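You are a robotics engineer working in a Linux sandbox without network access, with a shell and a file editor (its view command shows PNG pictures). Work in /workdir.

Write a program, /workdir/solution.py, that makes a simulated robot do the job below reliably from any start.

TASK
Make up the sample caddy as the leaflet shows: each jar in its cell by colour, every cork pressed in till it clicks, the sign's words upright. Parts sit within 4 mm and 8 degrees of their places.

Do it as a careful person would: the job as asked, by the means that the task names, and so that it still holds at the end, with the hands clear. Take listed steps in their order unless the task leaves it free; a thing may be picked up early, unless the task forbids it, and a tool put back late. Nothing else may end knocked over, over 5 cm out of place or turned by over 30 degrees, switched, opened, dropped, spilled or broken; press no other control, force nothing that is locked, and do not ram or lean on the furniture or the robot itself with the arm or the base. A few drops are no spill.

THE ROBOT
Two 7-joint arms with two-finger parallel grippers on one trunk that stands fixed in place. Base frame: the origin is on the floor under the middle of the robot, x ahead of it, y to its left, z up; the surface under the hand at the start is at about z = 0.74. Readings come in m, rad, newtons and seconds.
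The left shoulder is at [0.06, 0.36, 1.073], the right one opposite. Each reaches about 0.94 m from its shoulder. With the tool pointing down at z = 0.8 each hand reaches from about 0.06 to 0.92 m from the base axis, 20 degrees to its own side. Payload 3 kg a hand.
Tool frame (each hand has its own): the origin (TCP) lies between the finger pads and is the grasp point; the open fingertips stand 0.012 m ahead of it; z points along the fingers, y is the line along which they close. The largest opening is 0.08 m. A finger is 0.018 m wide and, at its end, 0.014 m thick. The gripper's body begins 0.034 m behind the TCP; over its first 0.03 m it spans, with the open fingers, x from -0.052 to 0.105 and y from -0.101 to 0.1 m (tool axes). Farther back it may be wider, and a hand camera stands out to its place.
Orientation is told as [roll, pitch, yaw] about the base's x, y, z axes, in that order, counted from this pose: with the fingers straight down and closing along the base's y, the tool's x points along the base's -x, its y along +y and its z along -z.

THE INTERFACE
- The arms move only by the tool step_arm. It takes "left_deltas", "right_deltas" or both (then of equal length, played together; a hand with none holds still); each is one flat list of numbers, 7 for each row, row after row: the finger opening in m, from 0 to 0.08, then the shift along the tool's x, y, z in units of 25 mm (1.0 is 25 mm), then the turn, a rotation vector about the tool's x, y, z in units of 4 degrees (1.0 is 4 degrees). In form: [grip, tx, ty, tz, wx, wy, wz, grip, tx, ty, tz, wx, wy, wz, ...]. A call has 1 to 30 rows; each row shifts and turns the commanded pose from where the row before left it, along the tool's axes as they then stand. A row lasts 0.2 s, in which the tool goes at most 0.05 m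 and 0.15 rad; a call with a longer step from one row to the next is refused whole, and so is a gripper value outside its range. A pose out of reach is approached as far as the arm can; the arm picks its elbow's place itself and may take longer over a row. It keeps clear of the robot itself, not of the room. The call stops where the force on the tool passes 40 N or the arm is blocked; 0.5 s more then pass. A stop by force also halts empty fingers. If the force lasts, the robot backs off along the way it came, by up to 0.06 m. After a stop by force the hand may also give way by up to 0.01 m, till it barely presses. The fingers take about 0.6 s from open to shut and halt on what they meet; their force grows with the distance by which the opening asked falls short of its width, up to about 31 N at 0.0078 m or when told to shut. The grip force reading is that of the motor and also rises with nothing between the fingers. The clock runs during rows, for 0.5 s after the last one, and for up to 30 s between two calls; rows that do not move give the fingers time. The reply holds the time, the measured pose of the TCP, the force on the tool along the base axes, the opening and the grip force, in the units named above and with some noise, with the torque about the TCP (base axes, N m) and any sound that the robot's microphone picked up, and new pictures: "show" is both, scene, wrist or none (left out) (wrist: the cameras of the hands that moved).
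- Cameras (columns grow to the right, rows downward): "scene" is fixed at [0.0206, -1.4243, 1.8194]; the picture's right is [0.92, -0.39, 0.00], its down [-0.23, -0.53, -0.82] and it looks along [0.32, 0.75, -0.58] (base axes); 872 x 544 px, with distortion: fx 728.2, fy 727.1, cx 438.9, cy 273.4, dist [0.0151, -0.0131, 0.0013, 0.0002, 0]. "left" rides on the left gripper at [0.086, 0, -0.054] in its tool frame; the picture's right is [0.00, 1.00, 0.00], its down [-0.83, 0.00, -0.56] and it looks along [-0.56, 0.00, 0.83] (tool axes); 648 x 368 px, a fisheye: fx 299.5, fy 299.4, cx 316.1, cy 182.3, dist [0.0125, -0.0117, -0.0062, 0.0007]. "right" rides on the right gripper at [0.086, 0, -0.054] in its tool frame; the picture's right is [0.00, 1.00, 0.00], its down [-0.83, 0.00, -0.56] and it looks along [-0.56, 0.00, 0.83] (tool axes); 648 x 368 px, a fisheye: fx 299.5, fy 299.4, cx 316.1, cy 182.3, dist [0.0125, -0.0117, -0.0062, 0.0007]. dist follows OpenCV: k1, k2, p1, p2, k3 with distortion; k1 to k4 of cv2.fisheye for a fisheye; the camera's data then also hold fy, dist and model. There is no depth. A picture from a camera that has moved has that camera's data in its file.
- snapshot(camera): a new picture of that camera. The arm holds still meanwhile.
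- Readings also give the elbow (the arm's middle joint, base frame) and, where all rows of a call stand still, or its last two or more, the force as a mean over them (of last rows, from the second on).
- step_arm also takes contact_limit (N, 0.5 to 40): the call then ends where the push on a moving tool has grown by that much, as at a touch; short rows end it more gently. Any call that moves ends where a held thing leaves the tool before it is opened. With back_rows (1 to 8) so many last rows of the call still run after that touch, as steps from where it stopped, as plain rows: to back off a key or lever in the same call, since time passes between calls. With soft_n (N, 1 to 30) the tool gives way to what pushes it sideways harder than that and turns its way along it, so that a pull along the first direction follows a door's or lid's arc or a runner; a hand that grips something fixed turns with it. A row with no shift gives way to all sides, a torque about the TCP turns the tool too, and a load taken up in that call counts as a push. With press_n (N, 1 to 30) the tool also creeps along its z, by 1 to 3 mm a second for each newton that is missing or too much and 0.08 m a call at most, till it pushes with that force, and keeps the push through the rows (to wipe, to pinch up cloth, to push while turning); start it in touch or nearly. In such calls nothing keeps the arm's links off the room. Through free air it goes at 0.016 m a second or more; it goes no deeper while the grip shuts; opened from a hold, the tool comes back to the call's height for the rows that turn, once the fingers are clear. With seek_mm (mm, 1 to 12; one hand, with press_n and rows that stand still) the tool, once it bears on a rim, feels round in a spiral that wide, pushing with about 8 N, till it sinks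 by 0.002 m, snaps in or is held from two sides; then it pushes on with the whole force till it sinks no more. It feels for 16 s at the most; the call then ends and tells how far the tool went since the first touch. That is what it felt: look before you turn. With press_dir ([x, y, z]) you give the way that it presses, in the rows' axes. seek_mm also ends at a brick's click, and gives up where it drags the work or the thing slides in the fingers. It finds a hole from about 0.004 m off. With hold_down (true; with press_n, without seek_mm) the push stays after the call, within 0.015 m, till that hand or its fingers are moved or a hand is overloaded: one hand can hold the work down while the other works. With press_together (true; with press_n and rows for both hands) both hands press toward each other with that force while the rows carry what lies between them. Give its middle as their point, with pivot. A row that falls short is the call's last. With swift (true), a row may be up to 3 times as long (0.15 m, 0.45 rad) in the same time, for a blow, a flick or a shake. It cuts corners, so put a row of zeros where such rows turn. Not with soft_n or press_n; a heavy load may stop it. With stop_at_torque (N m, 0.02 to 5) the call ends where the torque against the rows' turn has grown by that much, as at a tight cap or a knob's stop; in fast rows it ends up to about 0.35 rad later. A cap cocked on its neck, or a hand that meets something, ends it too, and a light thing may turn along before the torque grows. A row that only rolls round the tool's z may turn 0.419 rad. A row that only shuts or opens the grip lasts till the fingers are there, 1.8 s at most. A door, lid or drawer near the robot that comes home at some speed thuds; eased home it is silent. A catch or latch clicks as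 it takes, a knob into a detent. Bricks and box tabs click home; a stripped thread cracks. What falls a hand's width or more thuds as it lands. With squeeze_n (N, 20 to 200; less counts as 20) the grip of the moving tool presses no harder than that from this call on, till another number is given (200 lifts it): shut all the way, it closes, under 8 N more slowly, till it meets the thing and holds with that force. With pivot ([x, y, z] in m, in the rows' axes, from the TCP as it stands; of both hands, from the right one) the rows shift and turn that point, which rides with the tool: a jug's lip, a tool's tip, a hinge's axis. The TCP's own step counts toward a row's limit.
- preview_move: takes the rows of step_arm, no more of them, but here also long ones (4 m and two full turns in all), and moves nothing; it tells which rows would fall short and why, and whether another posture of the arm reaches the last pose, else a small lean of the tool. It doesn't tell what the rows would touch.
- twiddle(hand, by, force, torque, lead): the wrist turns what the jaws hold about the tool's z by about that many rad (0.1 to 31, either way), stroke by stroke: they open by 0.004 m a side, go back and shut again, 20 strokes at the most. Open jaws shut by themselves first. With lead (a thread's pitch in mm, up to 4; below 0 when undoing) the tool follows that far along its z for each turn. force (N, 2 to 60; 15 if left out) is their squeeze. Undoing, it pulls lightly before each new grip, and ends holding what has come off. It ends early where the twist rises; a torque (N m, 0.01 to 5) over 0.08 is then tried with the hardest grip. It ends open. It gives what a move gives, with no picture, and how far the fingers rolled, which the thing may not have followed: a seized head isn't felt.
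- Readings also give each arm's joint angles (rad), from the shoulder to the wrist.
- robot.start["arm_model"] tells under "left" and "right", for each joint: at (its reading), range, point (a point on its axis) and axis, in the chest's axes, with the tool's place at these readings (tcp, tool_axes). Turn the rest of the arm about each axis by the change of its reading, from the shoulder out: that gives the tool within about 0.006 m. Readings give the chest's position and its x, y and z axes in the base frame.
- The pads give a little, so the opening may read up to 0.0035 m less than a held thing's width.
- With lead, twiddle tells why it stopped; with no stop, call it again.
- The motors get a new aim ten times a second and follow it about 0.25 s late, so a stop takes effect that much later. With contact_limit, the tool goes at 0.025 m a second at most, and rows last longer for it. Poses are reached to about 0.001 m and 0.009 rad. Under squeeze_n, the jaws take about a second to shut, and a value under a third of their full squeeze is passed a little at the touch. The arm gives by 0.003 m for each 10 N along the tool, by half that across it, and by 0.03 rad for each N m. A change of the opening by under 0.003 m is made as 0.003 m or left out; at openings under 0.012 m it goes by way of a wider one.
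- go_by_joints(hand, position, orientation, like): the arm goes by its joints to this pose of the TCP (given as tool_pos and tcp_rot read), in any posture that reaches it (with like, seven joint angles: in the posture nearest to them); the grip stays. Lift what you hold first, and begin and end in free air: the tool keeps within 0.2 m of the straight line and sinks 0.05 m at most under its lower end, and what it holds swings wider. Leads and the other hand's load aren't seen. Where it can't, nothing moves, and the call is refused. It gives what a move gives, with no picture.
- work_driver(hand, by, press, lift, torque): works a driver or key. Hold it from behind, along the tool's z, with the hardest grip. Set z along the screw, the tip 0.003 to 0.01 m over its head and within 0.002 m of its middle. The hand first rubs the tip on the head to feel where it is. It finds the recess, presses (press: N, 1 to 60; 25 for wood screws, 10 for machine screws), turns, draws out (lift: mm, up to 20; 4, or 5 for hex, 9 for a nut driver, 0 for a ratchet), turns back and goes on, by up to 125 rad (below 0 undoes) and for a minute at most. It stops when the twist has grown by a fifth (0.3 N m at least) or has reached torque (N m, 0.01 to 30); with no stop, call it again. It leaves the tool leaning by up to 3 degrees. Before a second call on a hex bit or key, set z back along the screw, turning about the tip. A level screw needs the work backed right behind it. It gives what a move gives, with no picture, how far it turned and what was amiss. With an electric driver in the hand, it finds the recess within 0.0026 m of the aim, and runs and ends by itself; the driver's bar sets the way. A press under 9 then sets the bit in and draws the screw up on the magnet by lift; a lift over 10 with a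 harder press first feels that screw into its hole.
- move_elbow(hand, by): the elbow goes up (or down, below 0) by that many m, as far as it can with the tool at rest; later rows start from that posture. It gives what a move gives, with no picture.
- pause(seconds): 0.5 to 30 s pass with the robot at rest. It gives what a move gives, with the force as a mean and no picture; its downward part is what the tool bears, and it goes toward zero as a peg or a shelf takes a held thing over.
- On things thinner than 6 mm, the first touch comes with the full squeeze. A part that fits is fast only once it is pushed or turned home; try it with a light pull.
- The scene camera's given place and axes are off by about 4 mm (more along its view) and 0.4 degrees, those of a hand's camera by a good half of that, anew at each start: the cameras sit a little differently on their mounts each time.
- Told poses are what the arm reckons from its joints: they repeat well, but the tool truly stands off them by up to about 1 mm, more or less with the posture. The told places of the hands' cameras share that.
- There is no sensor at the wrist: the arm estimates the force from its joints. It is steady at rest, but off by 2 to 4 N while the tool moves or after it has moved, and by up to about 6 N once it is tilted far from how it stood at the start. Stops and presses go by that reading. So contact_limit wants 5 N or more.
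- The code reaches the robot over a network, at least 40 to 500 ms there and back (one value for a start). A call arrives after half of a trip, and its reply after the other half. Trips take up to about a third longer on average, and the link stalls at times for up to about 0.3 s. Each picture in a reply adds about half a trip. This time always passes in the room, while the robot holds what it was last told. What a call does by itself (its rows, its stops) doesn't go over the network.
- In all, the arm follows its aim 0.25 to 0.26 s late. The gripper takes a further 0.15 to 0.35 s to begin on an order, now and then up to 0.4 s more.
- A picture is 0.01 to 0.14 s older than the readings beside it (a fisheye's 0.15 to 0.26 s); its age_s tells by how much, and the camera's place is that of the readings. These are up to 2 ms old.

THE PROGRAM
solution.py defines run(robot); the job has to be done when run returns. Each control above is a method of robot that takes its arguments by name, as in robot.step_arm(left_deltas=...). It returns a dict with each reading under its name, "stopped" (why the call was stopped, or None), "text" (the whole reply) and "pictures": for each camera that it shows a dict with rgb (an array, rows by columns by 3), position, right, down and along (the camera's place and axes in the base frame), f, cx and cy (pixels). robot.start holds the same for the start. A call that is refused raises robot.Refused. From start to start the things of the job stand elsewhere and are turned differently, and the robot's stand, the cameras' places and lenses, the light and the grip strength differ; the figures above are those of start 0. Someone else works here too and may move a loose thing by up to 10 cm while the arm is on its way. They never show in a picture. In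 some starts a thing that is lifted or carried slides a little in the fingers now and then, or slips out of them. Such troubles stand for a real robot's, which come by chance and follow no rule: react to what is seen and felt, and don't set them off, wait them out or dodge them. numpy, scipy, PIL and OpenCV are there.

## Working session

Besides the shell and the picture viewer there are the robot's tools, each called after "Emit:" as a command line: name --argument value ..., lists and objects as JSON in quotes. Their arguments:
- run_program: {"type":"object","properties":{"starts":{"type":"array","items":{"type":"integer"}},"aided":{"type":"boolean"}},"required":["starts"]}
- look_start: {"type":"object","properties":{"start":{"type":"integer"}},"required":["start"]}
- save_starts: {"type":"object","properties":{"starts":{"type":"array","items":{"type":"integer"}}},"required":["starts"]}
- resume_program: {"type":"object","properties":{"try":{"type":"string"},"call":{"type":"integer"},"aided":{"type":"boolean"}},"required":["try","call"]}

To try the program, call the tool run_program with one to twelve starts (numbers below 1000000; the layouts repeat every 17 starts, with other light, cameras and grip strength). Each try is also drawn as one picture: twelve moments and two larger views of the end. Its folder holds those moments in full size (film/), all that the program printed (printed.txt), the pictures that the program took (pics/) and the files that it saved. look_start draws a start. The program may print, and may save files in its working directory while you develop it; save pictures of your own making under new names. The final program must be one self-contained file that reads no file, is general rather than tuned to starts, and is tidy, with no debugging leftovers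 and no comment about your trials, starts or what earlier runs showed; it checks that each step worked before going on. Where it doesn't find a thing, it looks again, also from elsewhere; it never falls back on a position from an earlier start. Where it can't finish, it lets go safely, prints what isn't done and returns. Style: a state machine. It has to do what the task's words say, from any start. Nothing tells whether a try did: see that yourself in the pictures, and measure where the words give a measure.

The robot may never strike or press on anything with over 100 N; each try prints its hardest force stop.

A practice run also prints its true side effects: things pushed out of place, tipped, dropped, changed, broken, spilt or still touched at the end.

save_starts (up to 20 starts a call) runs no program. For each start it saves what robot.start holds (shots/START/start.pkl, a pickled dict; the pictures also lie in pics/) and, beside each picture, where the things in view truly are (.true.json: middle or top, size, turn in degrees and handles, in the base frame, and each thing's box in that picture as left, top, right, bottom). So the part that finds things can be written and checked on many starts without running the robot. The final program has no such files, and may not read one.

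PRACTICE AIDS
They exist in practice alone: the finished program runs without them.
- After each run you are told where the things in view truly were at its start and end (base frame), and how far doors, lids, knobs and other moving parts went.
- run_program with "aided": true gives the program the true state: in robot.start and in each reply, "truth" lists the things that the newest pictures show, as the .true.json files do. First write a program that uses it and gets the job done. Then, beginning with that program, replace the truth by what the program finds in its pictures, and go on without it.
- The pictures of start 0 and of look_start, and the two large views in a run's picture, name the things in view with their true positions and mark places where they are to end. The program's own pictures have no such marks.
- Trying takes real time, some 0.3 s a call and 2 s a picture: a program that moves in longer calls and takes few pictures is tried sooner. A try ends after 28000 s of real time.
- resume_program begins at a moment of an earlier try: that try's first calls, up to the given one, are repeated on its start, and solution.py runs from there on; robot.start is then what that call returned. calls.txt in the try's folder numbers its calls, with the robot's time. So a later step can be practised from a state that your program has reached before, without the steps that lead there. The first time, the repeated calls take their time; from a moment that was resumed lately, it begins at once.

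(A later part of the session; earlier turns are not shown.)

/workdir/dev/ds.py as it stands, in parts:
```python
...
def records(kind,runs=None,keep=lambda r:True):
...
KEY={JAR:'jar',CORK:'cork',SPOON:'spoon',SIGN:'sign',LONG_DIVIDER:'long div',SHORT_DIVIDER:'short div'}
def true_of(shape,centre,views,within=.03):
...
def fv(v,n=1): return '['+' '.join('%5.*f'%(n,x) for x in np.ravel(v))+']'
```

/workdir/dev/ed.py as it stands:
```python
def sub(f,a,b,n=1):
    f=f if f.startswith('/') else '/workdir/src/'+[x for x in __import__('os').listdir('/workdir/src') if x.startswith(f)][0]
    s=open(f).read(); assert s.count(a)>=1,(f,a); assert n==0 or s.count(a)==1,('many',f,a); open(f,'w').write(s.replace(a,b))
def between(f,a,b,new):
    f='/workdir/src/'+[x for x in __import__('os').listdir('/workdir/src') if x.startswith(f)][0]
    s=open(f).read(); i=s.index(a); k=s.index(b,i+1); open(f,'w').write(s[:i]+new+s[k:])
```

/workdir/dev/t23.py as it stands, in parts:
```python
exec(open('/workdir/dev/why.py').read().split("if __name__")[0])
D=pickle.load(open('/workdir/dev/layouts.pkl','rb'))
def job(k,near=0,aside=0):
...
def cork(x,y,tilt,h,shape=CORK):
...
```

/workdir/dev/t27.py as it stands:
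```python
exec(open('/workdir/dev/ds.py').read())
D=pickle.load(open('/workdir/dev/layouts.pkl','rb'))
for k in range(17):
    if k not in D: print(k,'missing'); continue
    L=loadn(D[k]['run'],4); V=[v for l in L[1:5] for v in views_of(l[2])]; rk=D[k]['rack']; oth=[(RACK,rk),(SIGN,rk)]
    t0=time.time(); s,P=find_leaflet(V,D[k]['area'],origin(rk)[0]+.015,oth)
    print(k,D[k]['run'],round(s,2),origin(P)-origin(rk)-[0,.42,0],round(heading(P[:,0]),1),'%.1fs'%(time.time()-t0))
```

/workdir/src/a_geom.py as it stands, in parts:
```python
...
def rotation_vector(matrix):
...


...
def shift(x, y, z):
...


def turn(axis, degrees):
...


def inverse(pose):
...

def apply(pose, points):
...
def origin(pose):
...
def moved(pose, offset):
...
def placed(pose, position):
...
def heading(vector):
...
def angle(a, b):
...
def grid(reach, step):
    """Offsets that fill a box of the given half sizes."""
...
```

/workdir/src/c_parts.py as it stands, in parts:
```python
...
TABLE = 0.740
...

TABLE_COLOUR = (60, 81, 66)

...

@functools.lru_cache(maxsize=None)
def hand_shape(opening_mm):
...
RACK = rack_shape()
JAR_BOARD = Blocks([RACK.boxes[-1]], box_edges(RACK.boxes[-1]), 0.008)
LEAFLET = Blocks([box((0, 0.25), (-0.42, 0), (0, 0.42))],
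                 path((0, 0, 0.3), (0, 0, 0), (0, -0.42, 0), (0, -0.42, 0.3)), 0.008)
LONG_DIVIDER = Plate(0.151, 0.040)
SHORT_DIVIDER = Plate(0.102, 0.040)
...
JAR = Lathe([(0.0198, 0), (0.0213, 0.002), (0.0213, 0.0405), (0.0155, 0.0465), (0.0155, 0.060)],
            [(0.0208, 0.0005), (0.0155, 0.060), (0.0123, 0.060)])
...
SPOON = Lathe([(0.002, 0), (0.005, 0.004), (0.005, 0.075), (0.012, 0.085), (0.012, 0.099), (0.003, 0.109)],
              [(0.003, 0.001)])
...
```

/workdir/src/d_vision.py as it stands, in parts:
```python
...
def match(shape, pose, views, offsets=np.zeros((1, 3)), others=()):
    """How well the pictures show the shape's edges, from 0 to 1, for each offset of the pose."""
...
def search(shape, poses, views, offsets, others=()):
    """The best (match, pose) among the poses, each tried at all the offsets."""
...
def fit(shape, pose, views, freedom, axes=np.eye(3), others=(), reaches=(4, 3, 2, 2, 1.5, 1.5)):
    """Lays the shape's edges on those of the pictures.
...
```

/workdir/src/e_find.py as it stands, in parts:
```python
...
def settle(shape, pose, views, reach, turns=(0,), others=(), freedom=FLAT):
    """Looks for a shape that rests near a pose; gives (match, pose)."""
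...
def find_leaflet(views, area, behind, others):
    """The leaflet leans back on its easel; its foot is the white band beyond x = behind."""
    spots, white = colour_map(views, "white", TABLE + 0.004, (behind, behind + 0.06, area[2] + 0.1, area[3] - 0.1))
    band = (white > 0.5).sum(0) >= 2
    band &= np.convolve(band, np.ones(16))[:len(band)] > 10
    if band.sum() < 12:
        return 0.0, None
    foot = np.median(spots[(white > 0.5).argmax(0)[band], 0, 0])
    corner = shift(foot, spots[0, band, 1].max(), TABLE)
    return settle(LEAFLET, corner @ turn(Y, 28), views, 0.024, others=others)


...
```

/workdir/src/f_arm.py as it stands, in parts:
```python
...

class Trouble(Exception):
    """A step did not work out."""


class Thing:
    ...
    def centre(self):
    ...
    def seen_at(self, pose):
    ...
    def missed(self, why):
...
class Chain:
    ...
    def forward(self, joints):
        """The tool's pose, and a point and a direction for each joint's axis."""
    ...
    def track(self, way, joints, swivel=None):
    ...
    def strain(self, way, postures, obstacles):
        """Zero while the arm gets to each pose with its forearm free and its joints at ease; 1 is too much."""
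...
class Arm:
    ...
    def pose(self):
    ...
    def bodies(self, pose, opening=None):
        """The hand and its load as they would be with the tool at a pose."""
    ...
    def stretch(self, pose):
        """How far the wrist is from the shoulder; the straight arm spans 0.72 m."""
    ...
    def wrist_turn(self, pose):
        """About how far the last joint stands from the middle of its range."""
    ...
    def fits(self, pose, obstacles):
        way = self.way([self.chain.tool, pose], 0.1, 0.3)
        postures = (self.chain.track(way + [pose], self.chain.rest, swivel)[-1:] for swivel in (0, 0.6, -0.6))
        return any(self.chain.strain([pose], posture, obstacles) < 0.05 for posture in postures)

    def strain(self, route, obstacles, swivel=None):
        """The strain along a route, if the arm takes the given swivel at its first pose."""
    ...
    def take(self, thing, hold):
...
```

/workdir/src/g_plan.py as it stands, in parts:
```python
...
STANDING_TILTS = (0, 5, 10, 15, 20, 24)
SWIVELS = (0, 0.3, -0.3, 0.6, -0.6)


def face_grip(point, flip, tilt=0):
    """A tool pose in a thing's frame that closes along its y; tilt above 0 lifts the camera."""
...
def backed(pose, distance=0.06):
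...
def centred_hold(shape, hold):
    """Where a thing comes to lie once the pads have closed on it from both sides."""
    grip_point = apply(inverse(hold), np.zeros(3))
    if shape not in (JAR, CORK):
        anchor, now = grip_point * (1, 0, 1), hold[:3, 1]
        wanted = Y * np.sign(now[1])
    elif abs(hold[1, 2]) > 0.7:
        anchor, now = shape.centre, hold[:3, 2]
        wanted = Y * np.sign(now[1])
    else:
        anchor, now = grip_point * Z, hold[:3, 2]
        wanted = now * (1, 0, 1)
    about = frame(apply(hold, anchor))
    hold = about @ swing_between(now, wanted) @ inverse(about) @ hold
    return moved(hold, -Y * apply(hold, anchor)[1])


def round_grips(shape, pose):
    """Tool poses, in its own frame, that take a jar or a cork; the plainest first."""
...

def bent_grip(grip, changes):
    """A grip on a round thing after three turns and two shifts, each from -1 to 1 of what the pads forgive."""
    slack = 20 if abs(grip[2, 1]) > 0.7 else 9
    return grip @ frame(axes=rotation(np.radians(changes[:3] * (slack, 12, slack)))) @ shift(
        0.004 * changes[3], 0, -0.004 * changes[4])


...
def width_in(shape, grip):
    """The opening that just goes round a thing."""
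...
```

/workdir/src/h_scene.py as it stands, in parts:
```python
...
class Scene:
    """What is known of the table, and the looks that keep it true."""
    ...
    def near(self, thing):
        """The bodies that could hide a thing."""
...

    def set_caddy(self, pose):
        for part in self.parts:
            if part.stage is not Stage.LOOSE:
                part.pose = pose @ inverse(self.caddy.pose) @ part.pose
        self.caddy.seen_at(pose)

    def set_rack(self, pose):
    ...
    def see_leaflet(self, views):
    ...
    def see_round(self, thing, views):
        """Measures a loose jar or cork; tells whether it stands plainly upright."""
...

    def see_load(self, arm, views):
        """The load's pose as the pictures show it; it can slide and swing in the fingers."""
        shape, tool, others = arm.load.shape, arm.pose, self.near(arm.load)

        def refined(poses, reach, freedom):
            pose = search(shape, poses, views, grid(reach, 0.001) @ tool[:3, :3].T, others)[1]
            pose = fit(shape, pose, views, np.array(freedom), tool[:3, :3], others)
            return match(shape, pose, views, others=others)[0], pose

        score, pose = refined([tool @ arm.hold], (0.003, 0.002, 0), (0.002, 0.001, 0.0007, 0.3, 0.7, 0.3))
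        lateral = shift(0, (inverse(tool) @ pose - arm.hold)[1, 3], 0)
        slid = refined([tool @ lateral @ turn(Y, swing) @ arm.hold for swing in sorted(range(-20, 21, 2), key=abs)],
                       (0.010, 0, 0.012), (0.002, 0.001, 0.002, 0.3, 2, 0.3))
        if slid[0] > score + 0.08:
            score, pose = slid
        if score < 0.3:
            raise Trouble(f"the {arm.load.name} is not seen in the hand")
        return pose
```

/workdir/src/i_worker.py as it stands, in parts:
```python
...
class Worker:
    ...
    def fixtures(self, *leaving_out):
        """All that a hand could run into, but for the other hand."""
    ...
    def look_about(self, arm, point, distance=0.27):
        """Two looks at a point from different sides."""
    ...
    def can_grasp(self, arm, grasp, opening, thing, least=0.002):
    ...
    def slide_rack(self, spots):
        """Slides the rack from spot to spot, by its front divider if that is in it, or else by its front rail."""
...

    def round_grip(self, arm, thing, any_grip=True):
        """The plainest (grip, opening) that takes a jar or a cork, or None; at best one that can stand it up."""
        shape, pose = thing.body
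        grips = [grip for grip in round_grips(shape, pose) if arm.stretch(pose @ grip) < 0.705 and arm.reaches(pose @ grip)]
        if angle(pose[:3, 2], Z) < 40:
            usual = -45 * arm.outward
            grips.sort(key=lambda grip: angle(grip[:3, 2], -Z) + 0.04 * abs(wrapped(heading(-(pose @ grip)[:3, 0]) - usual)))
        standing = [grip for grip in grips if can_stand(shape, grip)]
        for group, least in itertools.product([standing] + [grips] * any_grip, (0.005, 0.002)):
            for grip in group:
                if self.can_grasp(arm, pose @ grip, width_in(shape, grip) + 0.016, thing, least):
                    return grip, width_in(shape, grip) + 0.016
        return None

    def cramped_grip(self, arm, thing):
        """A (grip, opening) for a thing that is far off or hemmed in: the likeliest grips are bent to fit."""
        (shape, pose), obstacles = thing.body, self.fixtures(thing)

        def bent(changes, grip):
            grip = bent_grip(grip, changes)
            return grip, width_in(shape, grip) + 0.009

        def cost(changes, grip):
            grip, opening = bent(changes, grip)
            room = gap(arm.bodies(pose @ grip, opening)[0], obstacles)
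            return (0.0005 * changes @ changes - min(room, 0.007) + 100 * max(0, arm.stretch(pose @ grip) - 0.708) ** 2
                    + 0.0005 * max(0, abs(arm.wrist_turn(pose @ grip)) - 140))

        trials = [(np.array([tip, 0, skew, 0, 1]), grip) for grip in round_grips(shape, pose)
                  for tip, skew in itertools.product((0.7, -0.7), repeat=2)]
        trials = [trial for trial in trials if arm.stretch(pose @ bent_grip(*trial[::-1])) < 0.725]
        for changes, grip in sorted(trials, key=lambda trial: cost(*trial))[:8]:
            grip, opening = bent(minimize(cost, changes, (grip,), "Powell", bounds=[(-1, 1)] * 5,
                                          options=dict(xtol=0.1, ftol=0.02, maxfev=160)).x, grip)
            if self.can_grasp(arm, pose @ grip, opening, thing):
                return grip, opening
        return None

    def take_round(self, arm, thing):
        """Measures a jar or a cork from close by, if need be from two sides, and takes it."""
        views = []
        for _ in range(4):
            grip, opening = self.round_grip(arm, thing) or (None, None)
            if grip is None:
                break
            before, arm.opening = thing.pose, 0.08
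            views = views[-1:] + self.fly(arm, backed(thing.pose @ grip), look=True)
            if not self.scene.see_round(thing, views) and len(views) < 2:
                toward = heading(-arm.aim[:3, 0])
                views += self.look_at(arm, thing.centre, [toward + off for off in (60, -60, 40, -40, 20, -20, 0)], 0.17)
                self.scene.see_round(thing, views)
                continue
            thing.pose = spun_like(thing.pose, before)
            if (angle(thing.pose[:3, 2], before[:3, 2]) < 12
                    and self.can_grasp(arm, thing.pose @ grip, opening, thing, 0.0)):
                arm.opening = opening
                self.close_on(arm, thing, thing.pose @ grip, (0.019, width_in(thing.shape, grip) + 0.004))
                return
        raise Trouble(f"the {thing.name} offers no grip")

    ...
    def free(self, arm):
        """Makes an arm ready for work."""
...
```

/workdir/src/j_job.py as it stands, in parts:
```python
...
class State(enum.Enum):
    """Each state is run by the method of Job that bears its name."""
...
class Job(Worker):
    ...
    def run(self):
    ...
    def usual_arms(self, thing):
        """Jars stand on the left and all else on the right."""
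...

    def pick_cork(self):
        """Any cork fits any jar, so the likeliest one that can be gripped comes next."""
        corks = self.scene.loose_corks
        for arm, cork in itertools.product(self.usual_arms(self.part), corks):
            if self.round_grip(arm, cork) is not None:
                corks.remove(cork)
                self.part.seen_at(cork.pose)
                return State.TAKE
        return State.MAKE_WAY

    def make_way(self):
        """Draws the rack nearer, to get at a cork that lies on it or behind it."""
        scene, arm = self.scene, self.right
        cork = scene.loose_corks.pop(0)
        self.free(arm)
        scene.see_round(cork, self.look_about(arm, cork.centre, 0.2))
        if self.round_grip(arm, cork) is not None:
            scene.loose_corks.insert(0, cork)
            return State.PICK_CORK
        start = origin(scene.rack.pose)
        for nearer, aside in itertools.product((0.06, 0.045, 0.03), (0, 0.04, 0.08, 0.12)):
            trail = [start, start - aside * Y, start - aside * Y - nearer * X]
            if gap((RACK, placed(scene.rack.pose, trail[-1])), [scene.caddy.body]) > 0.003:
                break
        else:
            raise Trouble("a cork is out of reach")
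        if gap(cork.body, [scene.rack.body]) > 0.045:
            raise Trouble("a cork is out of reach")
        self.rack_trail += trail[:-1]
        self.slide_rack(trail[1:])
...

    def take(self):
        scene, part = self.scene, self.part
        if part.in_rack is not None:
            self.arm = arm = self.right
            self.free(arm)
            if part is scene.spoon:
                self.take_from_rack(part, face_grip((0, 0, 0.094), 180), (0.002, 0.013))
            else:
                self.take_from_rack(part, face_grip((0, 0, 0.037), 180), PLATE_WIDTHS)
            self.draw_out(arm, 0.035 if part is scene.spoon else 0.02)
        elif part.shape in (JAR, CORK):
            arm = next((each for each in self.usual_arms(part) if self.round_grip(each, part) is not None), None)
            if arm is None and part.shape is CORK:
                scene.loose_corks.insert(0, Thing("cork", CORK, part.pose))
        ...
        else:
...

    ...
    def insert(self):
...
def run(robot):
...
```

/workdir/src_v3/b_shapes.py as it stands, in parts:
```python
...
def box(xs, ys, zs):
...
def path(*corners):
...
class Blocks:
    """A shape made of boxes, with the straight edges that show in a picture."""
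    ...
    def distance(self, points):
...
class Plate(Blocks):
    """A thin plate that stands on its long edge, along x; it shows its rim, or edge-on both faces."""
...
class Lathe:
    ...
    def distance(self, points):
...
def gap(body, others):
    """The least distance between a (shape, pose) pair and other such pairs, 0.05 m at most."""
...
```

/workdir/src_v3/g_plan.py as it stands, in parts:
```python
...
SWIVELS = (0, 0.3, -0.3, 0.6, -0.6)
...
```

View /workdir/v/a.png

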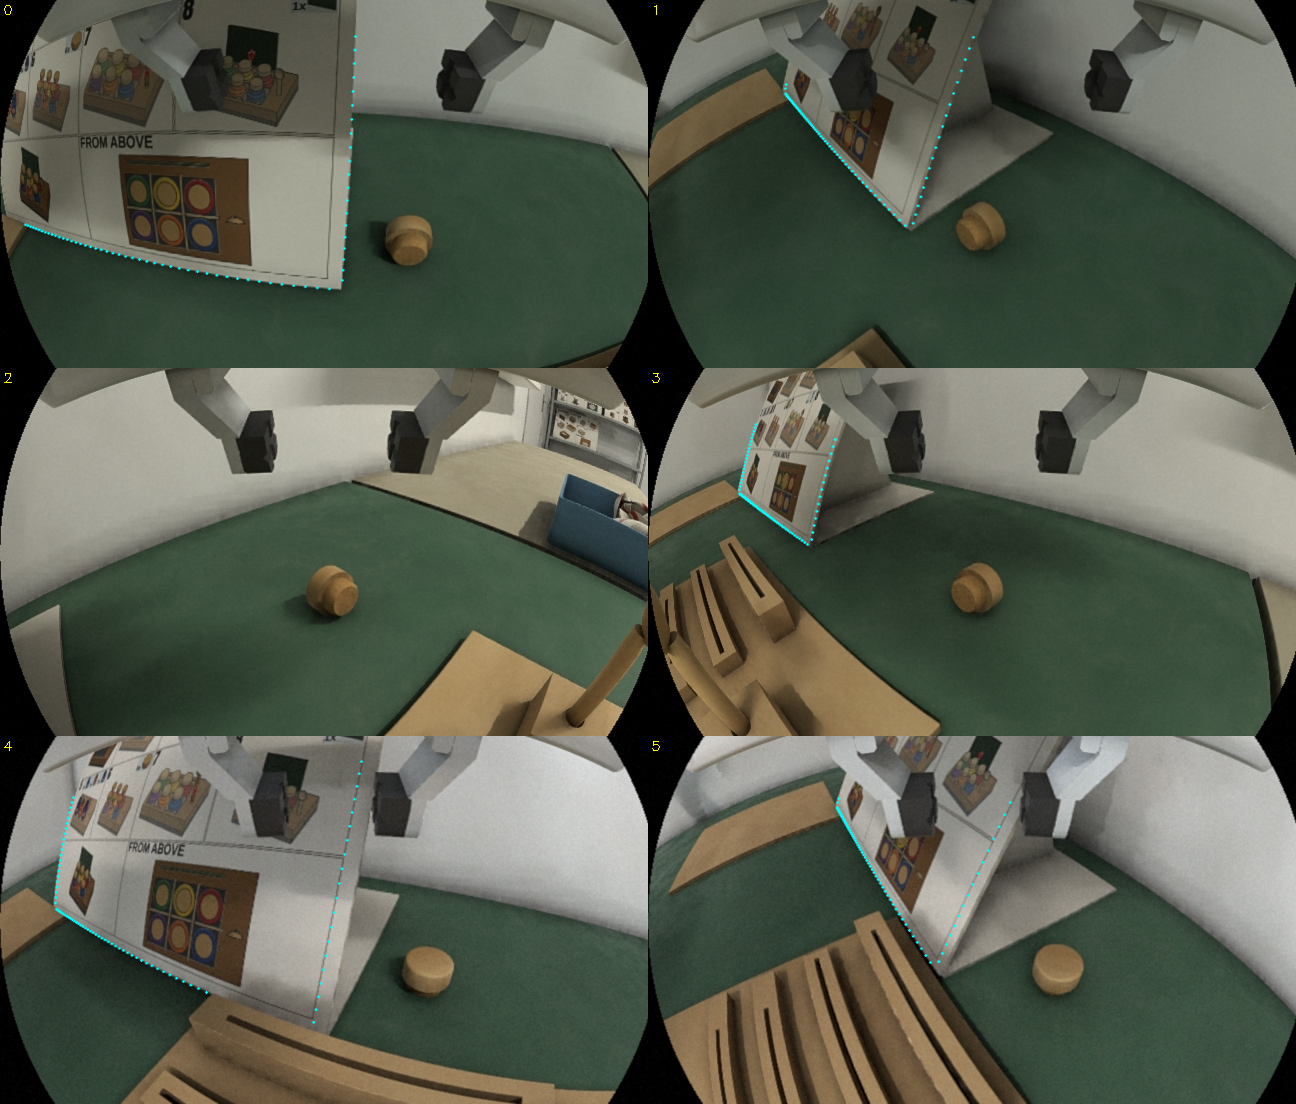

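```bash
cd /workdir; cat > /tmp/e7.py <<'EOF'
import sys; sys.path.insert(0,'/workdir/dev')
from ed import *
between('c_','LEAFLET = Blocks(','LONG_DIVIDER = Plate(','LEAFLET = leaflet_shape()\n')
sub('c_','''@functools.lru_cache''','''def leaflet_shape():
    """The sheet's rim, its printed border and the easel's foot; the frame leans with it, at its lower left corner."""
    lines = [((0, y, 0), apply(turn(Y, -LEAFLET_LEAN), (0.12, y, 0))) for y in (0, -0.42)]
    for inset in (0, 0.01):
        lines += path((0, -inset, 0.3), (0, -inset, inset), (0, inset - 0.42, inset), (0, inset - 0.42, 0.3))
    return Blocks([box((0, 0.25), (-0.42, 0), (0, 0.42))], lines, 0.008)


@functools.lru_cache''')
sub('c_','TABLE_COLOUR = ','LEAFLET_LEAN = 28\nTABLE_COLOUR = ')
sub('e_','turn(Y, 28)','turn(Y, LEAFLET_LEAN)')
EOF
python3 /tmp/e7.py; python3 dev/t27.py; cat > dev/t32.py <<'EOF'
exec(open('/workdir/dev/t23.py').read().split("if __name__=='__main__'")[0])
exec(open('/workdir/dev/ds.py').read().split('\n',1)[1])
for r in records('see_round',runs=(34,41,44),keep=lambda r:r['name']=='cork' and r['pose'][0,3]>.87 and r['n']<420):
    j=job(int(r.run[9:])%17); l0=j.scene.leaflet.pose; s,P=settle(LEAFLET,l0,r.views,.012,others=r.bodies); print(r.tag,round(s,2),origin(P)-origin(l0))
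cg=Job.can_grasp
def dbg(j,arm,G,o,t,least=.002):
    r=cg(j,arm,G,o,t,least); obs=j.fixtures(t)
    print('   L%02.0f>%.0f st%.3f %s turn%.0f'%(angle(G[:3,2],-Z),heading(G[:3,2]),arm.stretch(G),'E' if abs((inverse(t.pose)@G)[2,1])>.7 else 'a',arm.wrist_turn(G)),[round(1e3*gap(arm.bodies(backed(G,b),o)[0],obs),1) for b in (0,.02,.05)],arm.fits(G,obs),r); return r
Job.can_grasp=dbg
for k,x,y,h in ((0,.894,-.285,0),(7,.944,-.431,-10)):
    j=job(k); j.scene.set_rack(moved(j.scene.rack.pose,-Z)); print(k); j.cramped_grip(j.right,cork(x,y,93,h))
EOF
python3 dev/t32.py
```

```text
0 014_start34 0.83 [ 0.0284  0.0291 -0.008 ] 0.2 0.2s
1 014_start35 0.63 [ 0.0302  0.0385 -0.008 ] 0.0 0.2s
2 013_start2 0.75 [ 0.0316  0.0314 -0.008 ] 0.1 0.2s
3 013_start3 0.77 [ 0.0256  0.0293 -0.008 ] -0.2 0.1s
4 014_start38 0.72 [ 0.0314  0.0306 -0.008 ] 0.3 0.2s
5 011_start5 0.76 [ 0.0267  0.0294 -0.008 ] 0.1 0.2s
6 014_start40 0.73 [ 0.0233  0.0304 -0.008 ] -0.1 0.2s
7 014_start41 0.77 [ 0.0341  0.0334 -0.008 ] -0.3 0.1s
8 014_start42 0.73 [ 0.0308  0.0295 -0.008 ] -0.2 0.2s
9 011_start9 0.75 [ 0.0357  0.0387 -0.008 ] -0.5 0.2s
10 014_start44 0.79 [ 0.028   0.0333 -0.008 ] 0.1 0.2s
11 014_start45 0.77 [ 0.0338  0.0371 -0.008 ] -0.4 0.2s
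12 014_start46 0.75 [ 0.0272  0.03   -0.008 ] -0.1 0.2s
13 014_start47 0.7 [ 0.0325  0.0297 -0.008 ] 0.5 0.2s
14 014_start48 0.75 [ 0.0288  0.0336 -0.008 ] 0.0 0.2s
15 014_start49 0.76 [ 0.0329  0.0302 -0.008 ] 0.1 0.1s
16 013_start16 0.74 [ 0.034   0.0233 -0.008 ] 0.3 0.1s
34:305 0.86 [0.0027 0.0018 0.    ]
34:318 0.86 [0.0022 0.0021 0.    ]
34:325 0.88 [0.0029 0.002  0.    ]
34:332 0.88 [0.0032 0.0018 0.    ]
34:362 0.86 [0.0022 0.0027 0.    ]
34:369 0.88 [0.0031 0.0018 0.    ]
34:379 0.87 [0.0025 0.0019 0.    ]
34:416 0.87 [0.003  0.0015 0.    ]
41:356 0.78 [0.0046 0.0048 0.    ]
41:363 0.8 [0.0032 0.0048 0.    ]
41:404 0.8 [0.0026 0.0047 0.    ]
41:411 0.75 [0.0041 0.0023 0.    ]
44:324 0.82 [-0.0021  0.0007  0.    ]
44:370 0.84 [-0.0024  0.0005  0.    ]
44:377 0.83 [-0.0016  0.0002  0.    ]
44:404 0.84 [-0.0025  0.0018  0.    ]
44:411 0.83 [-0.0012  0.001   0.    ]
44:418 0.84 [-0.0013  0.0015  0.    ]
0
   L51>11 st0.668 a turn140 [np.float64(-1.7), np.float64(7.4), np.float64(26.5)] True False
   L45>7 st0.666 a turn140 [np.float64(-2.4), np.float64(6.4), np.float64(23.7)] True False
   L37>31 st0.680 a turn139 [np.float64(-2.0), np.float64(12.1), np.float64(29.7)] True False
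   L28>53 st0.708 a turn-37 [np.float64(-2.8), np.float64(9.5), np.float64(28.6)] True False
   L27>52 st0.709 a turn-31 [np.float64(-0.7), np.float64(11.0), np.float64(26.1)] True False
   L31>17 st0.678 a turn-34 [np.float64(-2.0), np.float64(7.0), np.float64(22.2)] True False
   L35>33 st0.684 a turn-42 [np.float64(-1.9), np.float64(10.5), np.float64(29.1)] True False
   L35>32 st0.680 a turn140 [np.float64(-2.5), np.float64(11.9), np.float64(28.3)] True False
7
   L48>-8 st0.713 a turn126 [np.float64(7.0), np.float64(20.4), np.float64(40.6)] False False
   L48>-10 st0.713 a turn122 [np.float64(7.0), np.float64(20.3), np.float64(40.3)] False False
   L48>-9 st0.713 a turn121 [np.float64(7.0), np.float64(20.3), np.float64(40.2)] False False
   L49>-11 st0.714 a turn122 [np.float64(7.0), np.float64(20.1), np.float64(39.8)] False False
   L48>-8 st0.713 a turn126 [np.float64(7.0), np.float64(20.4), np.float64(40.6)] False False
   L48>-10 st0.713 a turn122 [np.float64(7.0), np.float64(20.3), np.float64(40.3)] False False
   L48>-3 st0.716 a turn139 [np.float64(7.0), np.float64(20.2), np.float64(40.2)] True False
   L51>-18 st0.716 a turn100 [np.float64(7.0), np.float64(19.5), np.float64(38.2)] True False
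```

```bash
cd /workdir; cat > /tmp/e8.py <<'EOF'
import sys; sys.path.insert(0,'/workdir/dev')
from ed import *
between('i_','    def cramped_grip(','    def take_round','''    def cramped_grip(self, arm, thing):
        """A (grip, opening) for a thing that is far off or hemmed in: the likeliest grips of each kind are bent to fit."""
        (shape, pose), obstacles = thing.body, self.fixtures(thing)

        def cost(changes, plain):
            grip = bent_grip(plain, changes)
            room = gap(arm.bodies(pose @ grip, width_in(shape, grip) + 0.009)[0], obstacles)
            return (0.0005 * changes @ changes - min(room, 0.007) + 200 * max(0, arm.stretch(pose @ grip) - 0.708) ** 2
                    + 0.0005 * max(0, abs(arm.wrist_turn(pose @ grip)) - 140))

        kinds = collections.defaultdict(list)
        for plain, tip, skew in itertools.product(round_grips(shape, pose), (0.7, -0.7), (0.7, -0.7)):
            changes = np.array([tip, 0, skew, 0, 1])
            if arm.stretch(pose @ bent_grip(plain, changes)) < 0.725:
                kinds[by_its_ends(plain), arm.wrist_turn(pose @ plain) > 0].append((changes, plain))
        trials = [trial for kind in kinds.values() for trial in sorted(kind, key=lambda trial: cost(*trial))[:3]]
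        trials = [(minimize(cost, changes, (plain,), "Powell", bounds=[(-1, 1)] * 5,
                            options=dict(xtol=0.1, ftol=0.02, maxfev=160)).x, plain) for changes, plain in trials]
        for changes, plain in sorted(trials, key=lambda trial: cost(*trial)):
            grip = bent_grip(plain, changes)
            if self.can_grasp(arm, pose @ grip, width_in(shape, grip) + 0.009, thing):
                return grip, width_in(shape, grip) + 0.009
        return None

''')
sub('g_','slack = 20 if abs(grip[2, 1]) > 0.7 else 9','slack = 20 if by_its_ends(grip) else 9')
sub('g_','def bent_grip(','''def by_its_ends(grip):
    return abs(grip[2, 1]) > 0.7


def bent_grip(''')
sub('g_','elif abs(hold[1, 2]) > 0.7:','elif by_its_ends(inverse(hold)):')
EOF
python3 /tmp/e8.py; cat >> dev/t32.py <<'EOF'
j=job(7); arm=j.right; obs=j.scene.room; t=cork(.944,-.431,93,-10)
G=t.pose@turn(Z,heading(t.pose[2,:3]))@face_grip((0,0,.016),0,93+48)@shift(.004,0,-.009)
way=arm.way([arm.chain.tool,G],.1,.3)
for sw in (0,.3,-.3,.6,-.6,None):
    q=arm.chain.track(way+[G],arm.chain.rest,sw)[-1:]; print('  ',sw,'%.2f'%arm.chain.strain([G],q,obs),q[0].round(2),np.linalg.norm(origin(arm.chain.forward(q[0])[0])-origin(G)).round(4))
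EOF
python3 dev/t32.py | tail -n +19
```

```text
0
   L27>54 st0.708 E turn31 [np.float64(7.0), np.float64(24.8), np.float64(47.6)] True True
7
   L48>-10 st0.713 a turn121 [np.float64(7.0), np.float64(20.4), np.float64(40.5)] False False
   L48>-8 st0.713 a turn127 [np.float64(7.0), np.float64(20.4), np.float64(40.6)] False False
   L49>-9 st0.713 a turn120 [np.float64(6.6), np.float64(19.6), np.float64(39.1)] False False
   L44>9 st0.713 a turn-58 [np.float64(-18.5), np.float64(-4.0), np.float64(17.7)] True False
   L41>-0 st0.713 a turn-63 [np.float64(-20.7), np.float64(-5.7), np.float64(16.8)] True False
   L41>-2 st0.713 a turn-39 [np.float64(-21.6), np.float64(-6.5), np.float64(16.2)] True False
   0 3.14 [-0.05  1.29 -0.    1.18  0.15 -0.13 -3.13] 0.0501
   0.3 0.00 [-0.23  1.57  0.3   0.6  -0.93  0.2  -2.49] 0.0008
   -0.3 0.00 [ 0.06  1.54 -0.3   0.7   0.37  0.1  -3.13] 0.0007
   0.6 0.14 [-0.31  1.64  0.6   0.54 -1.27  0.28 -2.45] 0.0002
   -0.6 0.11 [ 0.17  1.63 -0.6   0.61  0.89  0.19 -3.34] 0.0008
   None 0.00 [-0.12  1.52  0.01  0.68 -0.46  0.11 -2.65] 0.0006
```

```bash
cd /workdir; cat > /tmp/e9.py <<'EOF'
import sys; sys.path.insert(0,'/workdir/dev')
from ed import *
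sub('f_','for swivel in (0, 0.6, -0.6))','for swivel in (None, *SWIVELS))')
sub('g_','SWIVELS = (0, 0.3, -0.3, 0.6, -0.6)\n','')
sub('f_','class Trouble(','SWIVELS = (0, 0.3, -0.3, 0.6, -0.6)\n\n\nclass Trouble(')
sub('i_','self.round_grip(arm, thing) or (None, None)','self.round_grip(arm, thing) or self.cramped_grip(arm, thing) or (None, None)')
sub('i_','(0.019, width_in(thing.shape, grip) + 0.004)','(0.017, opening - 0.006)')
sub('i_','''    def round_grip(''','''    def way_for_rack(self, arm, thing):
        """Spots along which the rack can slide, so that a hand gets at a thing that lies on it or by it."""
        scene, start = self.scene, self.scene.rack.pose
        aboard = scene.on_rack(thing)
        others = [(JAR_BOARD, pose) for pose in scene.boards]
        others += [each.body for each in (scene.caddy, scene.leaflet, *scene.jars.values(), *scene.loose_corks, thing)
                   if each.sure and not scene.on_rack(each)]
        least = [min(0.003, gap(scene.rack.body, [other]) - 0.001) for other in others]
        shifts = sorted(itertools.product((0, -0.04, -0.07, -0.10, -0.14), np.arange(-0.16, 0.17, 0.04)),
                        key=lambda each: math.hypot(*each))
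        try:
            scene.set_rack(moved(start, -Z))
            grip, opening = self.round_grip(arm, thing) or self.cramped_grip(arm, thing) or (None, None)
            for x, y in shifts[1:]:
                trail = [origin(start) + y * Y, origin(start) + (x, y, 0)]
                swept = [placed(start, spot) for leg in zip([origin(start)] + trail, trail) for spot in np.linspace(*leg, 6)]
                scene.set_rack(swept[-1])
                if (apply(swept[-1], RACK.skin)[:, 1].min() > scene.area[2] - 0.03
                        and all(gap((RACK, pose), [other]) > room for pose in swept for other, room in zip(others, least))
                        and (x < -0.05 if aboard else
                             grip is not None and self.can_grasp(arm, thing.pose @ grip, opening, thing, 0.005))):
                    return trail
        finally:
            scene.set_rack(start)
        raise thing.missed("is out of reach")

    def round_grip(''')
sub('h_','''    def set_caddy(''','''    def on_rack(self, thing):
        return JAR_BOARD.distance(apply(inverse(self.rack.pose), [(*thing.centre[:2], TABLE + 0.004)]))[0] < 0

    def set_caddy(''')
between('j_','    def pick_cork(','    def take(self)','''    def pick_cork(self):
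        """Any cork fits any jar, so the likeliest one that is plain to grip comes next."""
        corks = self.scene.loose_corks
        cork = next((cork for arm, cork in itertools.product(self.usual_arms(self.part), corks)
                     if self.round_grip(arm, cork)), corks[0])
        corks.remove(cork)
        self.part.seen_at(cork.pose)
        return State.TAKE

    def make_way(self):
        """Gets at a jar or a cork that is far off or hemmed in, if need be by sliding the rack aside."""
        scene, part = self.scene, self.part
        self.arm = arm = min(self.rig.arms, key=lambda each: np.linalg.norm(each.shoulder - part.centre))
        self.free(arm)
        views = self.look_about(arm, part.centre, 0.2)
        scene.see_leaflet(views)
        scene.see_round(part, views)
        if not (self.round_grip(arm, part) or self.cramped_grip(arm, part)):
            start, trail = origin(scene.rack.pose), self.way_for_rack(arm, part)
            riders = [thing for thing in (part, *scene.loose_corks) if scene.on_rack(thing)]
            self.rack_trail += [start, trail[0]]
            self.slide_rack(trail)
            for thing in riders:
                thing.pose = moved(thing.pose, origin(scene.rack.pose) - start)
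            self.free(arm)
        self.take_round(arm, part)
        return State.INSERT

''')
between('j_','''            arm = next((each for each in self.usual_arms(part) if self.round_grip(each, part) is not None), None)''','''            self.arm = arm
            self.free(arm)''','''            arm = next((each for each in self.usual_arms(part) if self.round_grip(each, part)), None)
            if arm is None:
                return State.MAKE_WAY
''')
EOF
python3 /tmp/e9.py; grep -n "start47\|no place" runs/014_start47/log.txt | head; grep -n -B12 -m1 "no place" runs/014_start47/log.txt | cut -c1-220
```

```text
123:[ 63 153.0 c9] TROUBLE the left hand finds no place to look from
132:[ 65 157.3 c9] TROUBLE the left hand finds no place to look from
141:[ 67 161.7 c9] TROUBLE the left hand finds no place to look from
150:[ 69 166.1 c9] TROUBLE the left hand finds no place to look from
159:[ 71 170.4 c9] TROUBLE the left hand finds no place to look from
168:[ 73 174.8 c9] TROUBLE the left hand finds no place to look from
177:[ 75 179.2 c9] TROUBLE the left hand finds no place to look from
186:[ 77 183.5 c10] TROUBLE the left hand finds no place to look from
195:[ 79 187.9 c10] TROUBLE the left hand finds no place to look from
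204:[ 81 192.3 c10] TROUBLE the left hand finds no place to look from
111-[ 58 143.6 c8]   play r 15 L  [699.5 -119.7 845.0] err [-0.2 1.6 0.0] [0.00 0.23 0.02] w 32.3 F [0.6, 0.0, 0.3] j3 0.6 
112-[ 58 143.6 c8]     settle 0.70 [834.5 -121.4 748.0] tilt 0.0 yaw -90.1 moved [-0.2 -0.1 0.0]
113-[ 59 144.7 c8]   play r 1   [699.4 -119.9 814.8] err [-0.1 1.2 -0.2] [0.00 0.23 0.14] w 32.3 F [0.0, -0.7, 0.2] j3 0.6 
114-[ 60 146.5 c8]   play r 4  {'contact_limit': 9} [699.2 -119.4 784.7] err [-0.3 1.7 -0.3] [0.00 0.23 0.03] w 32.3 F [-1.6, 1.0, 0.9] j3 0.5 
115-[ 61 147.7 c8]   play r 1   [699.3 -119.6 784.9] err [-0.2 1.5 -0.1] [0.00 0.23 0.14] w 2.2 F [-1.5, 0.8, 0.5] j3 0.5 
116-[ 62 149.1 c8]   play r 3  {'contact_limit': 15} [699.4 -120.1 805.5] err [-0.1 1.0 0.5] [0.00 0.23 0.14] w 2.2 F [-1.4, 0.8, -1.0] j3 0.6  | vs truth [0.3 0.4 -0.4] tilt 0 yaw -90.0
117-[ 62 149.1 c8] == insert first short divider
118-[ 63 153.0 c9]   play r 15 L  [403.4 -131.4 851.2] err [-0.2 -0.0 0.3] [-0.11 0.06 -0.02] w 2.1 F [-0.9, 0.0, -0.9] j3 0.6  | vs truth [0.9 -0.4 3.3] tilt 0 yaw 180.0
119-[ 63 153.0 c9]     settle 0.88 [409.6 -172.0 740.0] tilt 0.0 yaw -90.1 moved [0.1 -0.1 0.0]
120-[ 63 153.0 c9]   see_caddy  | vs truth [-0.4 1.0 0.0] tilt 0 yaw -90.0
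121-[ 63 153.0 c9]   see_load 1 first short divider score 0.83 slid [0.7 0.9 2.6] [-0.0 -1.7 0.0]  | vs truth [0.1 0.5 0.7] tilt 0 yaw 180.0 | was  [0.9 -0.4 3.3] tilt 0 yaw 180.0
122-[ 63 153.0 c9]   > watch
123:[ 63 153.0 c9] TROUBLE the left hand finds no place to look from
```

```bash
cd /workdir; grep -n -B14 -m1 "no place to set" runs/014_start47/log.txt | cut -c1-200; python3 dev/t12.py SHORT_DIVIDER | head -50
```

```text
619-[247 540.2 c28]   see_load 1 cork of the yellow jar score 0.59 slid [-2.4 -0.4 0.1] [0.0 0.1 -0.0]  | vs truth [-1.6 2.3 -0.5] tilt 2 yaw 29.0 | was  [-0.2 0.3 -0.4] tilt 2 yaw 29.0
620-[247 540.2 c28]   > watch
621-[247 540.2 c28] TROUBLE the left hand finds no place to look from
622-[247 540.2 c28] == recover cork of the yellow jar
623-[248 543.0 c28]   play r 6  {'contact_limit': 25} [426.5 -155.9 914.7] err [-0.2 -0.1 -1.2] [0.00 0.16 -0.19] w 30.2 F [-1.4, 0.5, -1.7] j3 0.1  | vs truth [-0.5 0.0 -0.7] tilt 2 yaw 29.0
624-[248 543.0 c28] == insert cork of the yellow jar
625-[249 544.7 c28]   play r 4 L  [426.7 -155.4 864.6] err [0.1 0.4 -1.3] [0.00 0.16 -0.20] w 30.2 F [0.1, -0.6, 1.6] j3 0.1  | vs truth [-0.3 0.5 -0.8] tilt 2 yaw 29.0
626-[249 544.7 c28]     settle 0.83 [409.8 -171.7 740.0] tilt 0.0 yaw -90.3 moved [0.1 0.0 0.0]
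627-[249 544.7 c28]   see_caddy  | vs truth [-0.2 1.3 0.0] tilt 0 yaw -90.0
628-[249 544.7 c28]   see_load 1 cork of the yellow jar score 0.58 slid [-2.2 -0.3 0.1] [0.0 0.1 -0.0]  | vs truth [-1.6 2.3 -0.9] tilt 2 yaw 29.0 | was  [-0.3 0.5 -0.8] tilt 2 yaw 29.0
629-[249 544.7 c28]   > watch
630-[249 544.7 c28] TROUBLE the left hand finds no place to look from
631-[249 544.7 c28] == give_up cork of the yellow jar
632-[249 544.7 c28]   > set_down
633:[249 544.7 c29] TROUBLE there is no place to set the cork of the yellow jar down
1:62     1 0 true [   -0    -1    -0] 0 | 0.65 [ -0.0  -1.3  -0.1]   0 | 0.76 [  0.0  -1.4  -1.1]   0 | 0.81 [ -0.6  -1.4  -3.0]  -2
1:70     2 1 true [    4     1    -5] 3 | 0.39 [  0.0   0.7  -0.2]  -0 | 0.40 [  0.0   0.5   0.5]  -0 | 0.50 [  1.5   0.6   0.2]   4
1:90     1 0 true [   -1    -0    -1] 0 | 0.65 [  0.0  -1.1  -0.0]   0 | 0.76 [  0.0  -1.1  -1.0]  -0 | 0.81 [ -0.6  -1.1  -2.9]  -2
16:82    1 0 true [    2    -0     0] 0 | 0.73 [  0.0   0.9   0.1]   0 | 0.76 [ -0.0   0.9   0.5]  -0 | 0.81 [ -0.6   0.8   0.3]  -2
16:101   1 0 true [    1    -0     1] 0 | 0.80 [  0.0   0.8   0.1]  -0 | 0.79 [  0.0   0.8   0.3]  -0 | 0.83 [ -0.5   0.7  -0.6]  -1
2:63     1 0 true [   -0     0     0] 1 | 0.68 [ -0.1   0.2  -0.2]  -0 | 0.71 [ -0.1   0.3   0.3]  -0 | 0.75 [ -0.5   0.2   0.4]  -2
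2:83     1 0 true [   -0    -0    -0] 0 | 0.75 [  0.1   0.8   0.1]  -0 | 0.81 [ -0.0   0.7   1.9]  -0 | 0.80 [ -0.1   0.7   1.5]  -0
3:70     1 0 true [    2     0     0] 0 | 0.79 [ -0.0   0.6  -0.0]  -0 | 0.78 [ -0.0   0.6  -0.4]  -0 | 0.82 [ -0.5   0.6  -1.4]  -2
3:90     1 0 true [    2    -0    -0] 0 | 0.77 [ -0.0   0.6  -0.2]   0 | 0.78 [  0.0   0.6  -0.8]  -0 | 0.83 [ -0.5   0.6  -2.5]  -2
34:63    1 0 true [    1    -1     0] 0 | 0.71 [  0.0   0.8   0.0]  -0 | 0.84 [ -0.0   0.8   1.8]  -0 | 0.84 [ -0.1   0.8   1.4]  -0
34:85    1 0 true [    1     0     0] 0 | 0.70 [ -0.0   1.0  -0.1]  -0 | 0.83 [  0.0   1.0   1.4]  -0 | 0.85 [ -0.5   1.0   0.5]  -2
34:86    2 0 true [    1     0    -0] 0 | 0.76 [  0.0   0.8  -0.1]  -0 | 0.76 [  0.1   0.8  -0.1]  -0 | 0.79 [ -0.6   0.9  -0.6]  -1
35:63    1 0 true [   -1     0    -0] 0 | 0.58 [ -0.0   0.8  -0.0]   0 | 0.66 [  0.0   0.8  -1.0]  -0 | 0.78 [ -0.6   0.8  -2.9]  -2
35:64    2 0 true [   -1     0    -0] 0 | 0.53 [ -0.0   0.3   0.0]   0 | 0.58 [ -0.0   0.4  -0.6]   0 | 0.57 [  0.0   0.4  -0.5]   0
35:84    1 0 true [    1    -0    -0] 0 | 0.67 [  0.0   0.7   0.0]  -0 | 0.68 [  0.1   0.7  -0.3]  -0 | 0.81 [ -0.5   0.7  -1.9]  -2
38:72    1 0 true [    2    -0    -0] 0 | 0.66 [  0.0   0.1  -0.0]   0 | 0.85 [ -0.0   0.1   2.8]  -0 | 0.85 [ -0.0   0.1   2.7]  -0
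38:92    1 0 true [    1     1     1] 0 | 0.71 [  0.1   0.1   0.2]   0 | 0.86 [ -0.0   0.2   2.1]  -0 | 0.86 [ -0.1   0.2   1.5]  -1
40:80    1 0 true [    1     0     0] 0 | 0.83 [ -0.0   1.0  -0.1]  -0 | 0.83 [ -0.0   1.0  -0.1]  -0 | 0.83 [ -0.0   1.0  -0.3]  -0
40:111   1 1 true [    0    -0     3] 18 | 0.41 [  0.0   1.2  -0.0]   0 | 0.44 [  0.0   1.3   0.8]   0 | 0.71 [  6.4   1.2   1.9]  22
40:115   2 1 true [    0    -0     3] 18 | 0.27 [  0.0   1.2   0.0]   0 | 0.29 [ -0.0   1.3  10.2]   0 | 0.65 [  6.4   1.1   1.4]  22
40:136   1 0 true [    2    -0    -0] 0 | 0.84 [  0.0   1.2   0.1]  -0 | 0.84 [  0.0   1.2   0.2]  -0 | 0.85 [ -0.0   1.3  -0.4]  -1
41:73    1 0 true [    3     0    -1] 0 | 0.71 [  0.1   1.0   0.2]   0 | 0.83 [ -0.0   1.0   1.9]  -0 | 0.84 [ -0.1   1.0   1.4]  -1
41:93    1 0 true [    2     0    -1] 0 | 0.75 [  0.1   1.1   0.1]   0 | 0.84 [  0.0   1.1   1.3]  -0 | 0.85 [ -0.0   1.1   0.7]  -1
42:76    1 0 true [    1     0     0] 0 | 0.71 [ -0.0   0.8  -0.1]   0 | 0.73 [  0.0   0.8  -0.7]  -0 | 0.83 [ -0.5   0.8  -2.0]  -2
42:79    2 0 true [    2    -0    -0] 0 | 0.71 [ -0.0   0.5  -0.1]   0 | 0.71 [  0.0   0.5  -0.4]  -0 | 0.74 [ -0.6   0.6  -1.7]  -2
42:99    1 0 true [    1     1    -0] 0 | 0.72 [  0.0   0.6   0.0]  -0 | 0.72 [  0.0   0.6   0.0]  -0 | 0.84 [ -0.6   0.6  -1.8]  -2
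42:100   2 0 true [    1     1     0] 0 | 0.68 [ -0.0   0.5  -0.1]   0 | 0.68 [ -0.0   0.5  -0.2]  -0 | 0.76 [ -0.7   0.6  -1.9]  -2
44:62    1 0 true [   -0    -1    -1] 0 | 0.71 [  0.0  -1.0  -0.0]   0 | 0.76 [ -0.0  -1.0  -1.1]  -0 | 0.78 [ -0.5  -1.0  -2.3]  -2
44:81    1 0 true [   -1    -1    -0] 0 | 0.77 [ -0.0  -1.2  -0.1]   0 | 0.80 [ -0.0  -1.2  -1.1]   0 | 0.83 [ -0.6  -1.2  -2.0]  -2
45:70    1 0 true [   -1     1    -0] 0 | 0.69 [ -0.1  -0.8  -0.2]  -0 | 0.81 [  0.0  -0.8   1.1]  -0 | 0.83 [ -0.6  -0.8   0.3]  -1
46:76    1 0 true [   -1    -1    -1] 0 | 0.51 [ -0.0  -0.3  -0.0]   0 | 0.54 [ -0.0  -0.3  -1.0]   0 | 0.76 [ -0.6  -0.2  -6.0]  -3
46:77    2 0 true [   -1    -1    -0] 0 | 0.52 [  0.0  -0.3  -0.2]  -0 | 0.53 [  0.0  -0.2  -1.1]  -0 | 0.64 [ -0.7  -0.1  -5.3]  -2
46:97    1 0 true [   -0     0     0] 0 | 0.53 [  0.0  -0.1  -0.0]   0 | 0.70 [ -0.0  -0.0  -1.6]   0 | 0.83 [ -0.6  -0.0  -4.1]  -2
47:63    1 0 true [    1     0     3] 0 | 0.50 [  0.0   0.9   0.0]  -0 | 0.81 [ -0.0   0.9   6.0]  -0 | 0.82 [ -0.5   0.9   4.5]  -2
47:94    1 0 true [   -0     0     1] 0 | 0.68 [ -0.1   0.9  -0.2]  -0 | 0.80 [  0.0   0.9   1.9]  -0 | 0.83 [ -0.5   0.9   0.6]  -2
48:62    1 0 true [   -0     0     0] 0 | 0.59 [ -0.0  -0.1  -0.0]   0 | 0.64 [ -0.0  -0.1  -1.0]   0 | 0.80 [ -0.7  -0.1  -3.3]  -2
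48:63    2 0 true [    0    -0    -0] 0 | 0.59 [ -0.0  -0.0  -0.3]  -0 | 0.63 [ -0.0   0.0  -1.1]  -0 | 0.68 [ -0.7   0.1  -2.7]  -2
48:83    1 0 true [    0     0    -0] 0 | 0.52 [  0.0   0.1  -0.0]   0 | 0.60 [ -0.0   0.1  -1.1]   0 | 0.81 [ -0.6   0.1  -3.8]  -2
49:71    1 0 true [   -1     0    -0] 0 | 0.72 [ -0.1  -0.7  -0.2]  -0 | 0.82 [  0.0  -0.7   1.4]  -0 | 0.84 [ -0.5  -0.7   0.5]  -1
49:91    1 0 true [   -1     1     0] 0 | 0.72 [ -0.1  -0.7  -0.1]  -0 | 0.82 [ -0.0  -0.7   1.2]  -0 | 0.85 [ -0.5  -0.7  -0.3]  -2
```

```bash
cd /workdir; cat > /tmp/e10.py <<'EOF'
import sys; sys.path.insert(0,'/workdir/dev')
from ed import *
s=open('/workdir/src/h_scene.py').read(); i=s.index('    def see_load(')
open('/workdir/src/h_scene.py','w').write(s[:i]+'''    def see_load(self, arm, views):
        """The load's pose as the pictures show it.

        It can slide and swing in the fingers. From one side that is hard to tell, so it is
        believed only on strong evidence, or once the part has failed to go in.
        """
        part, tool, others = arm.load, arm.pose, self.near(arm.load)
        shape, axes = part.shape, tool[:3, :3]

        def refined(poses, offsets, freedom):
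            pose = fit(shape, search(shape, poses, views, offsets, others)[1], views, np.array(freedom), axes, others)
            return match(shape, pose, views, others=others)[0], pose

        along = 0.002 if shape in (JAR, LONG_DIVIDER) else 0.0002
        score, pose = refined([tool @ arm.hold], grid((1.5 * along, 0.002, 0), 0.001) @ axes.T,
                              (along, 0.001, 0.0006, 0.3, 0.3, 0.3))
        if part.insertions or shape is not SPOON:
            centred_tool = tool @ shift(0, (inverse(tool) @ pose - arm.hold)[1, 3], 0)
            slid = refined([centred_tool @ turn(Y, swing) @ arm.hold for swing in sorted(range(-24, 25, 2), key=abs)],
                           np.outer(np.arange(-8 if part.insertions else 0, 14), -0.001 * Z),
                           (along, 0.001, 0.001, 0.3, 1, 0.3))
            if slid[0] > score + (0.06 if part.insertions else 0.22):
                return slid[1]
        return pose


''')
EOF
python3 /tmp/e10.py; cat > dev/t33.py <<'EOF'
exec(open('/workdir/dev/ds.py').read())
seen=set(); E=collections.defaultdict(list)
for r in records('see_load'):
    if (r.run,r.name,r.tries,len(r.views)) in seen: continue
    seen.add((r.run,r.name,r.tries,len(r.views)))
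    sc=Scene(); sc.near=lambda t:r.others
    arm=types.SimpleNamespace(load=types.SimpleNamespace(shape=r.shape,insertions=r.tries),pose=r.tool,hold=r.hold)
    P=sc.see_load(arm,r.views); c=lambda P:apply(P,r.shape.centre); P0=r.tool@r.hold; t=true_of(r.shape,c(P0),r.views)
    T=lambda v:r.tool[:3,:3].T@v*1000; sw=np.degrees(rotation_vector((inverse(P0)@P)[:3,:3]))@(P0[:3,:3].T@r.tool[:3,1])
    d=T(c(P)-c(P0)); s=match(r.shape,P,r.views,others=r.others)[0]
    if t: E[KEY[r.shape]].append(np.r_[T(t['centre']-c(P)),T(t['centre']-c(P0)),s])
    if abs(sw)>1 or abs(d[2])>1.5 or (t and np.abs(T(t['centre']-c(P))).max()>2.8): print(r.tag.ljust(8),KEY[r.shape],len(r.views),r.tries,'true',fv(T(t['centre']-c(P0)),0) if t else ' '*19,t['tilt'] if t else ' ','| %.2f %s %3.0f'%(s,fv(d),sw))
for k,e in E.items(): e=np.array(e); print(k,len(e),'median',fv(np.median(e,0)),'mad',fv(np.median(abs(e-np.median(e,0)),0)*1.48),'minscore',e[:,-1].min().round(2))
EOF
python3 dev/t33.py
```

```text
1:70     short div 2 1 true [    4     1    -5] 3 | 0.47 [  1.5   0.5  -2.7]   4
40:51    long div 1 1 true [    1     0     0] 3 | 0.81 [ -0.6   0.3   3.4]  -3
40:111   short div 1 1 true [    0    -0     3] 18 | 0.71 [  6.4   1.2   1.9]  22
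40:115   short div 2 1 true [    0    -0     3] 18 | 0.65 [  6.4   1.1   1.4]  22
45:193   jar 1 0 true [    1     0     5] 0 | 0.55 [  2.0   0.9   0.1]  -0
45:194   jar 2 0 true [   -0     0     4] 0 | 0.57 [  1.8   0.1   0.3]   0
47:63    short div 1 0 true [    1     0     3] 0 | 0.82 [ -0.5   0.9   4.5]  -2
long div 17 median [  0.4   0.2  -0.1   0.3   0.0  -0.0   0.8] mad [  0.8   0.9   0.4   0.8   0.4   0.3   0.0] minscore 0.78
short div 40 median [  0.4  -0.4   0.1   0.5   0.1  -0.0   0.7] mad [  1.3   0.8   0.3   1.2   0.4   0.3   0.1] minscore 0.47
spoon 18 median [  0.0  -0.3  -0.1  -0.0   0.4  -0.0   0.7] mad [  0.9   1.1   0.3   0.9   0.3   0.3   0.0] minscore 0.66
sign 20 median [  0.7   0.1  -0.5   0.7   0.4  -1.0   0.8] mad [  0.6   1.0   0.5   0.6   0.4   0.6   0.1] minscore 0.58
jar 72 median [  0.1   0.4   0.1   0.6   0.1   0.0   0.8] mad [  0.6   1.0   0.5   0.7   0.4   0.5   0.0] minscore 0.55
cork 39 median [  0.4  -0.1  -0.2   0.4   0.1  -0.6   0.5] mad [  1.2   0.9   0.6   1.2   0.5   0.6   0.1] minscore 0.16
```

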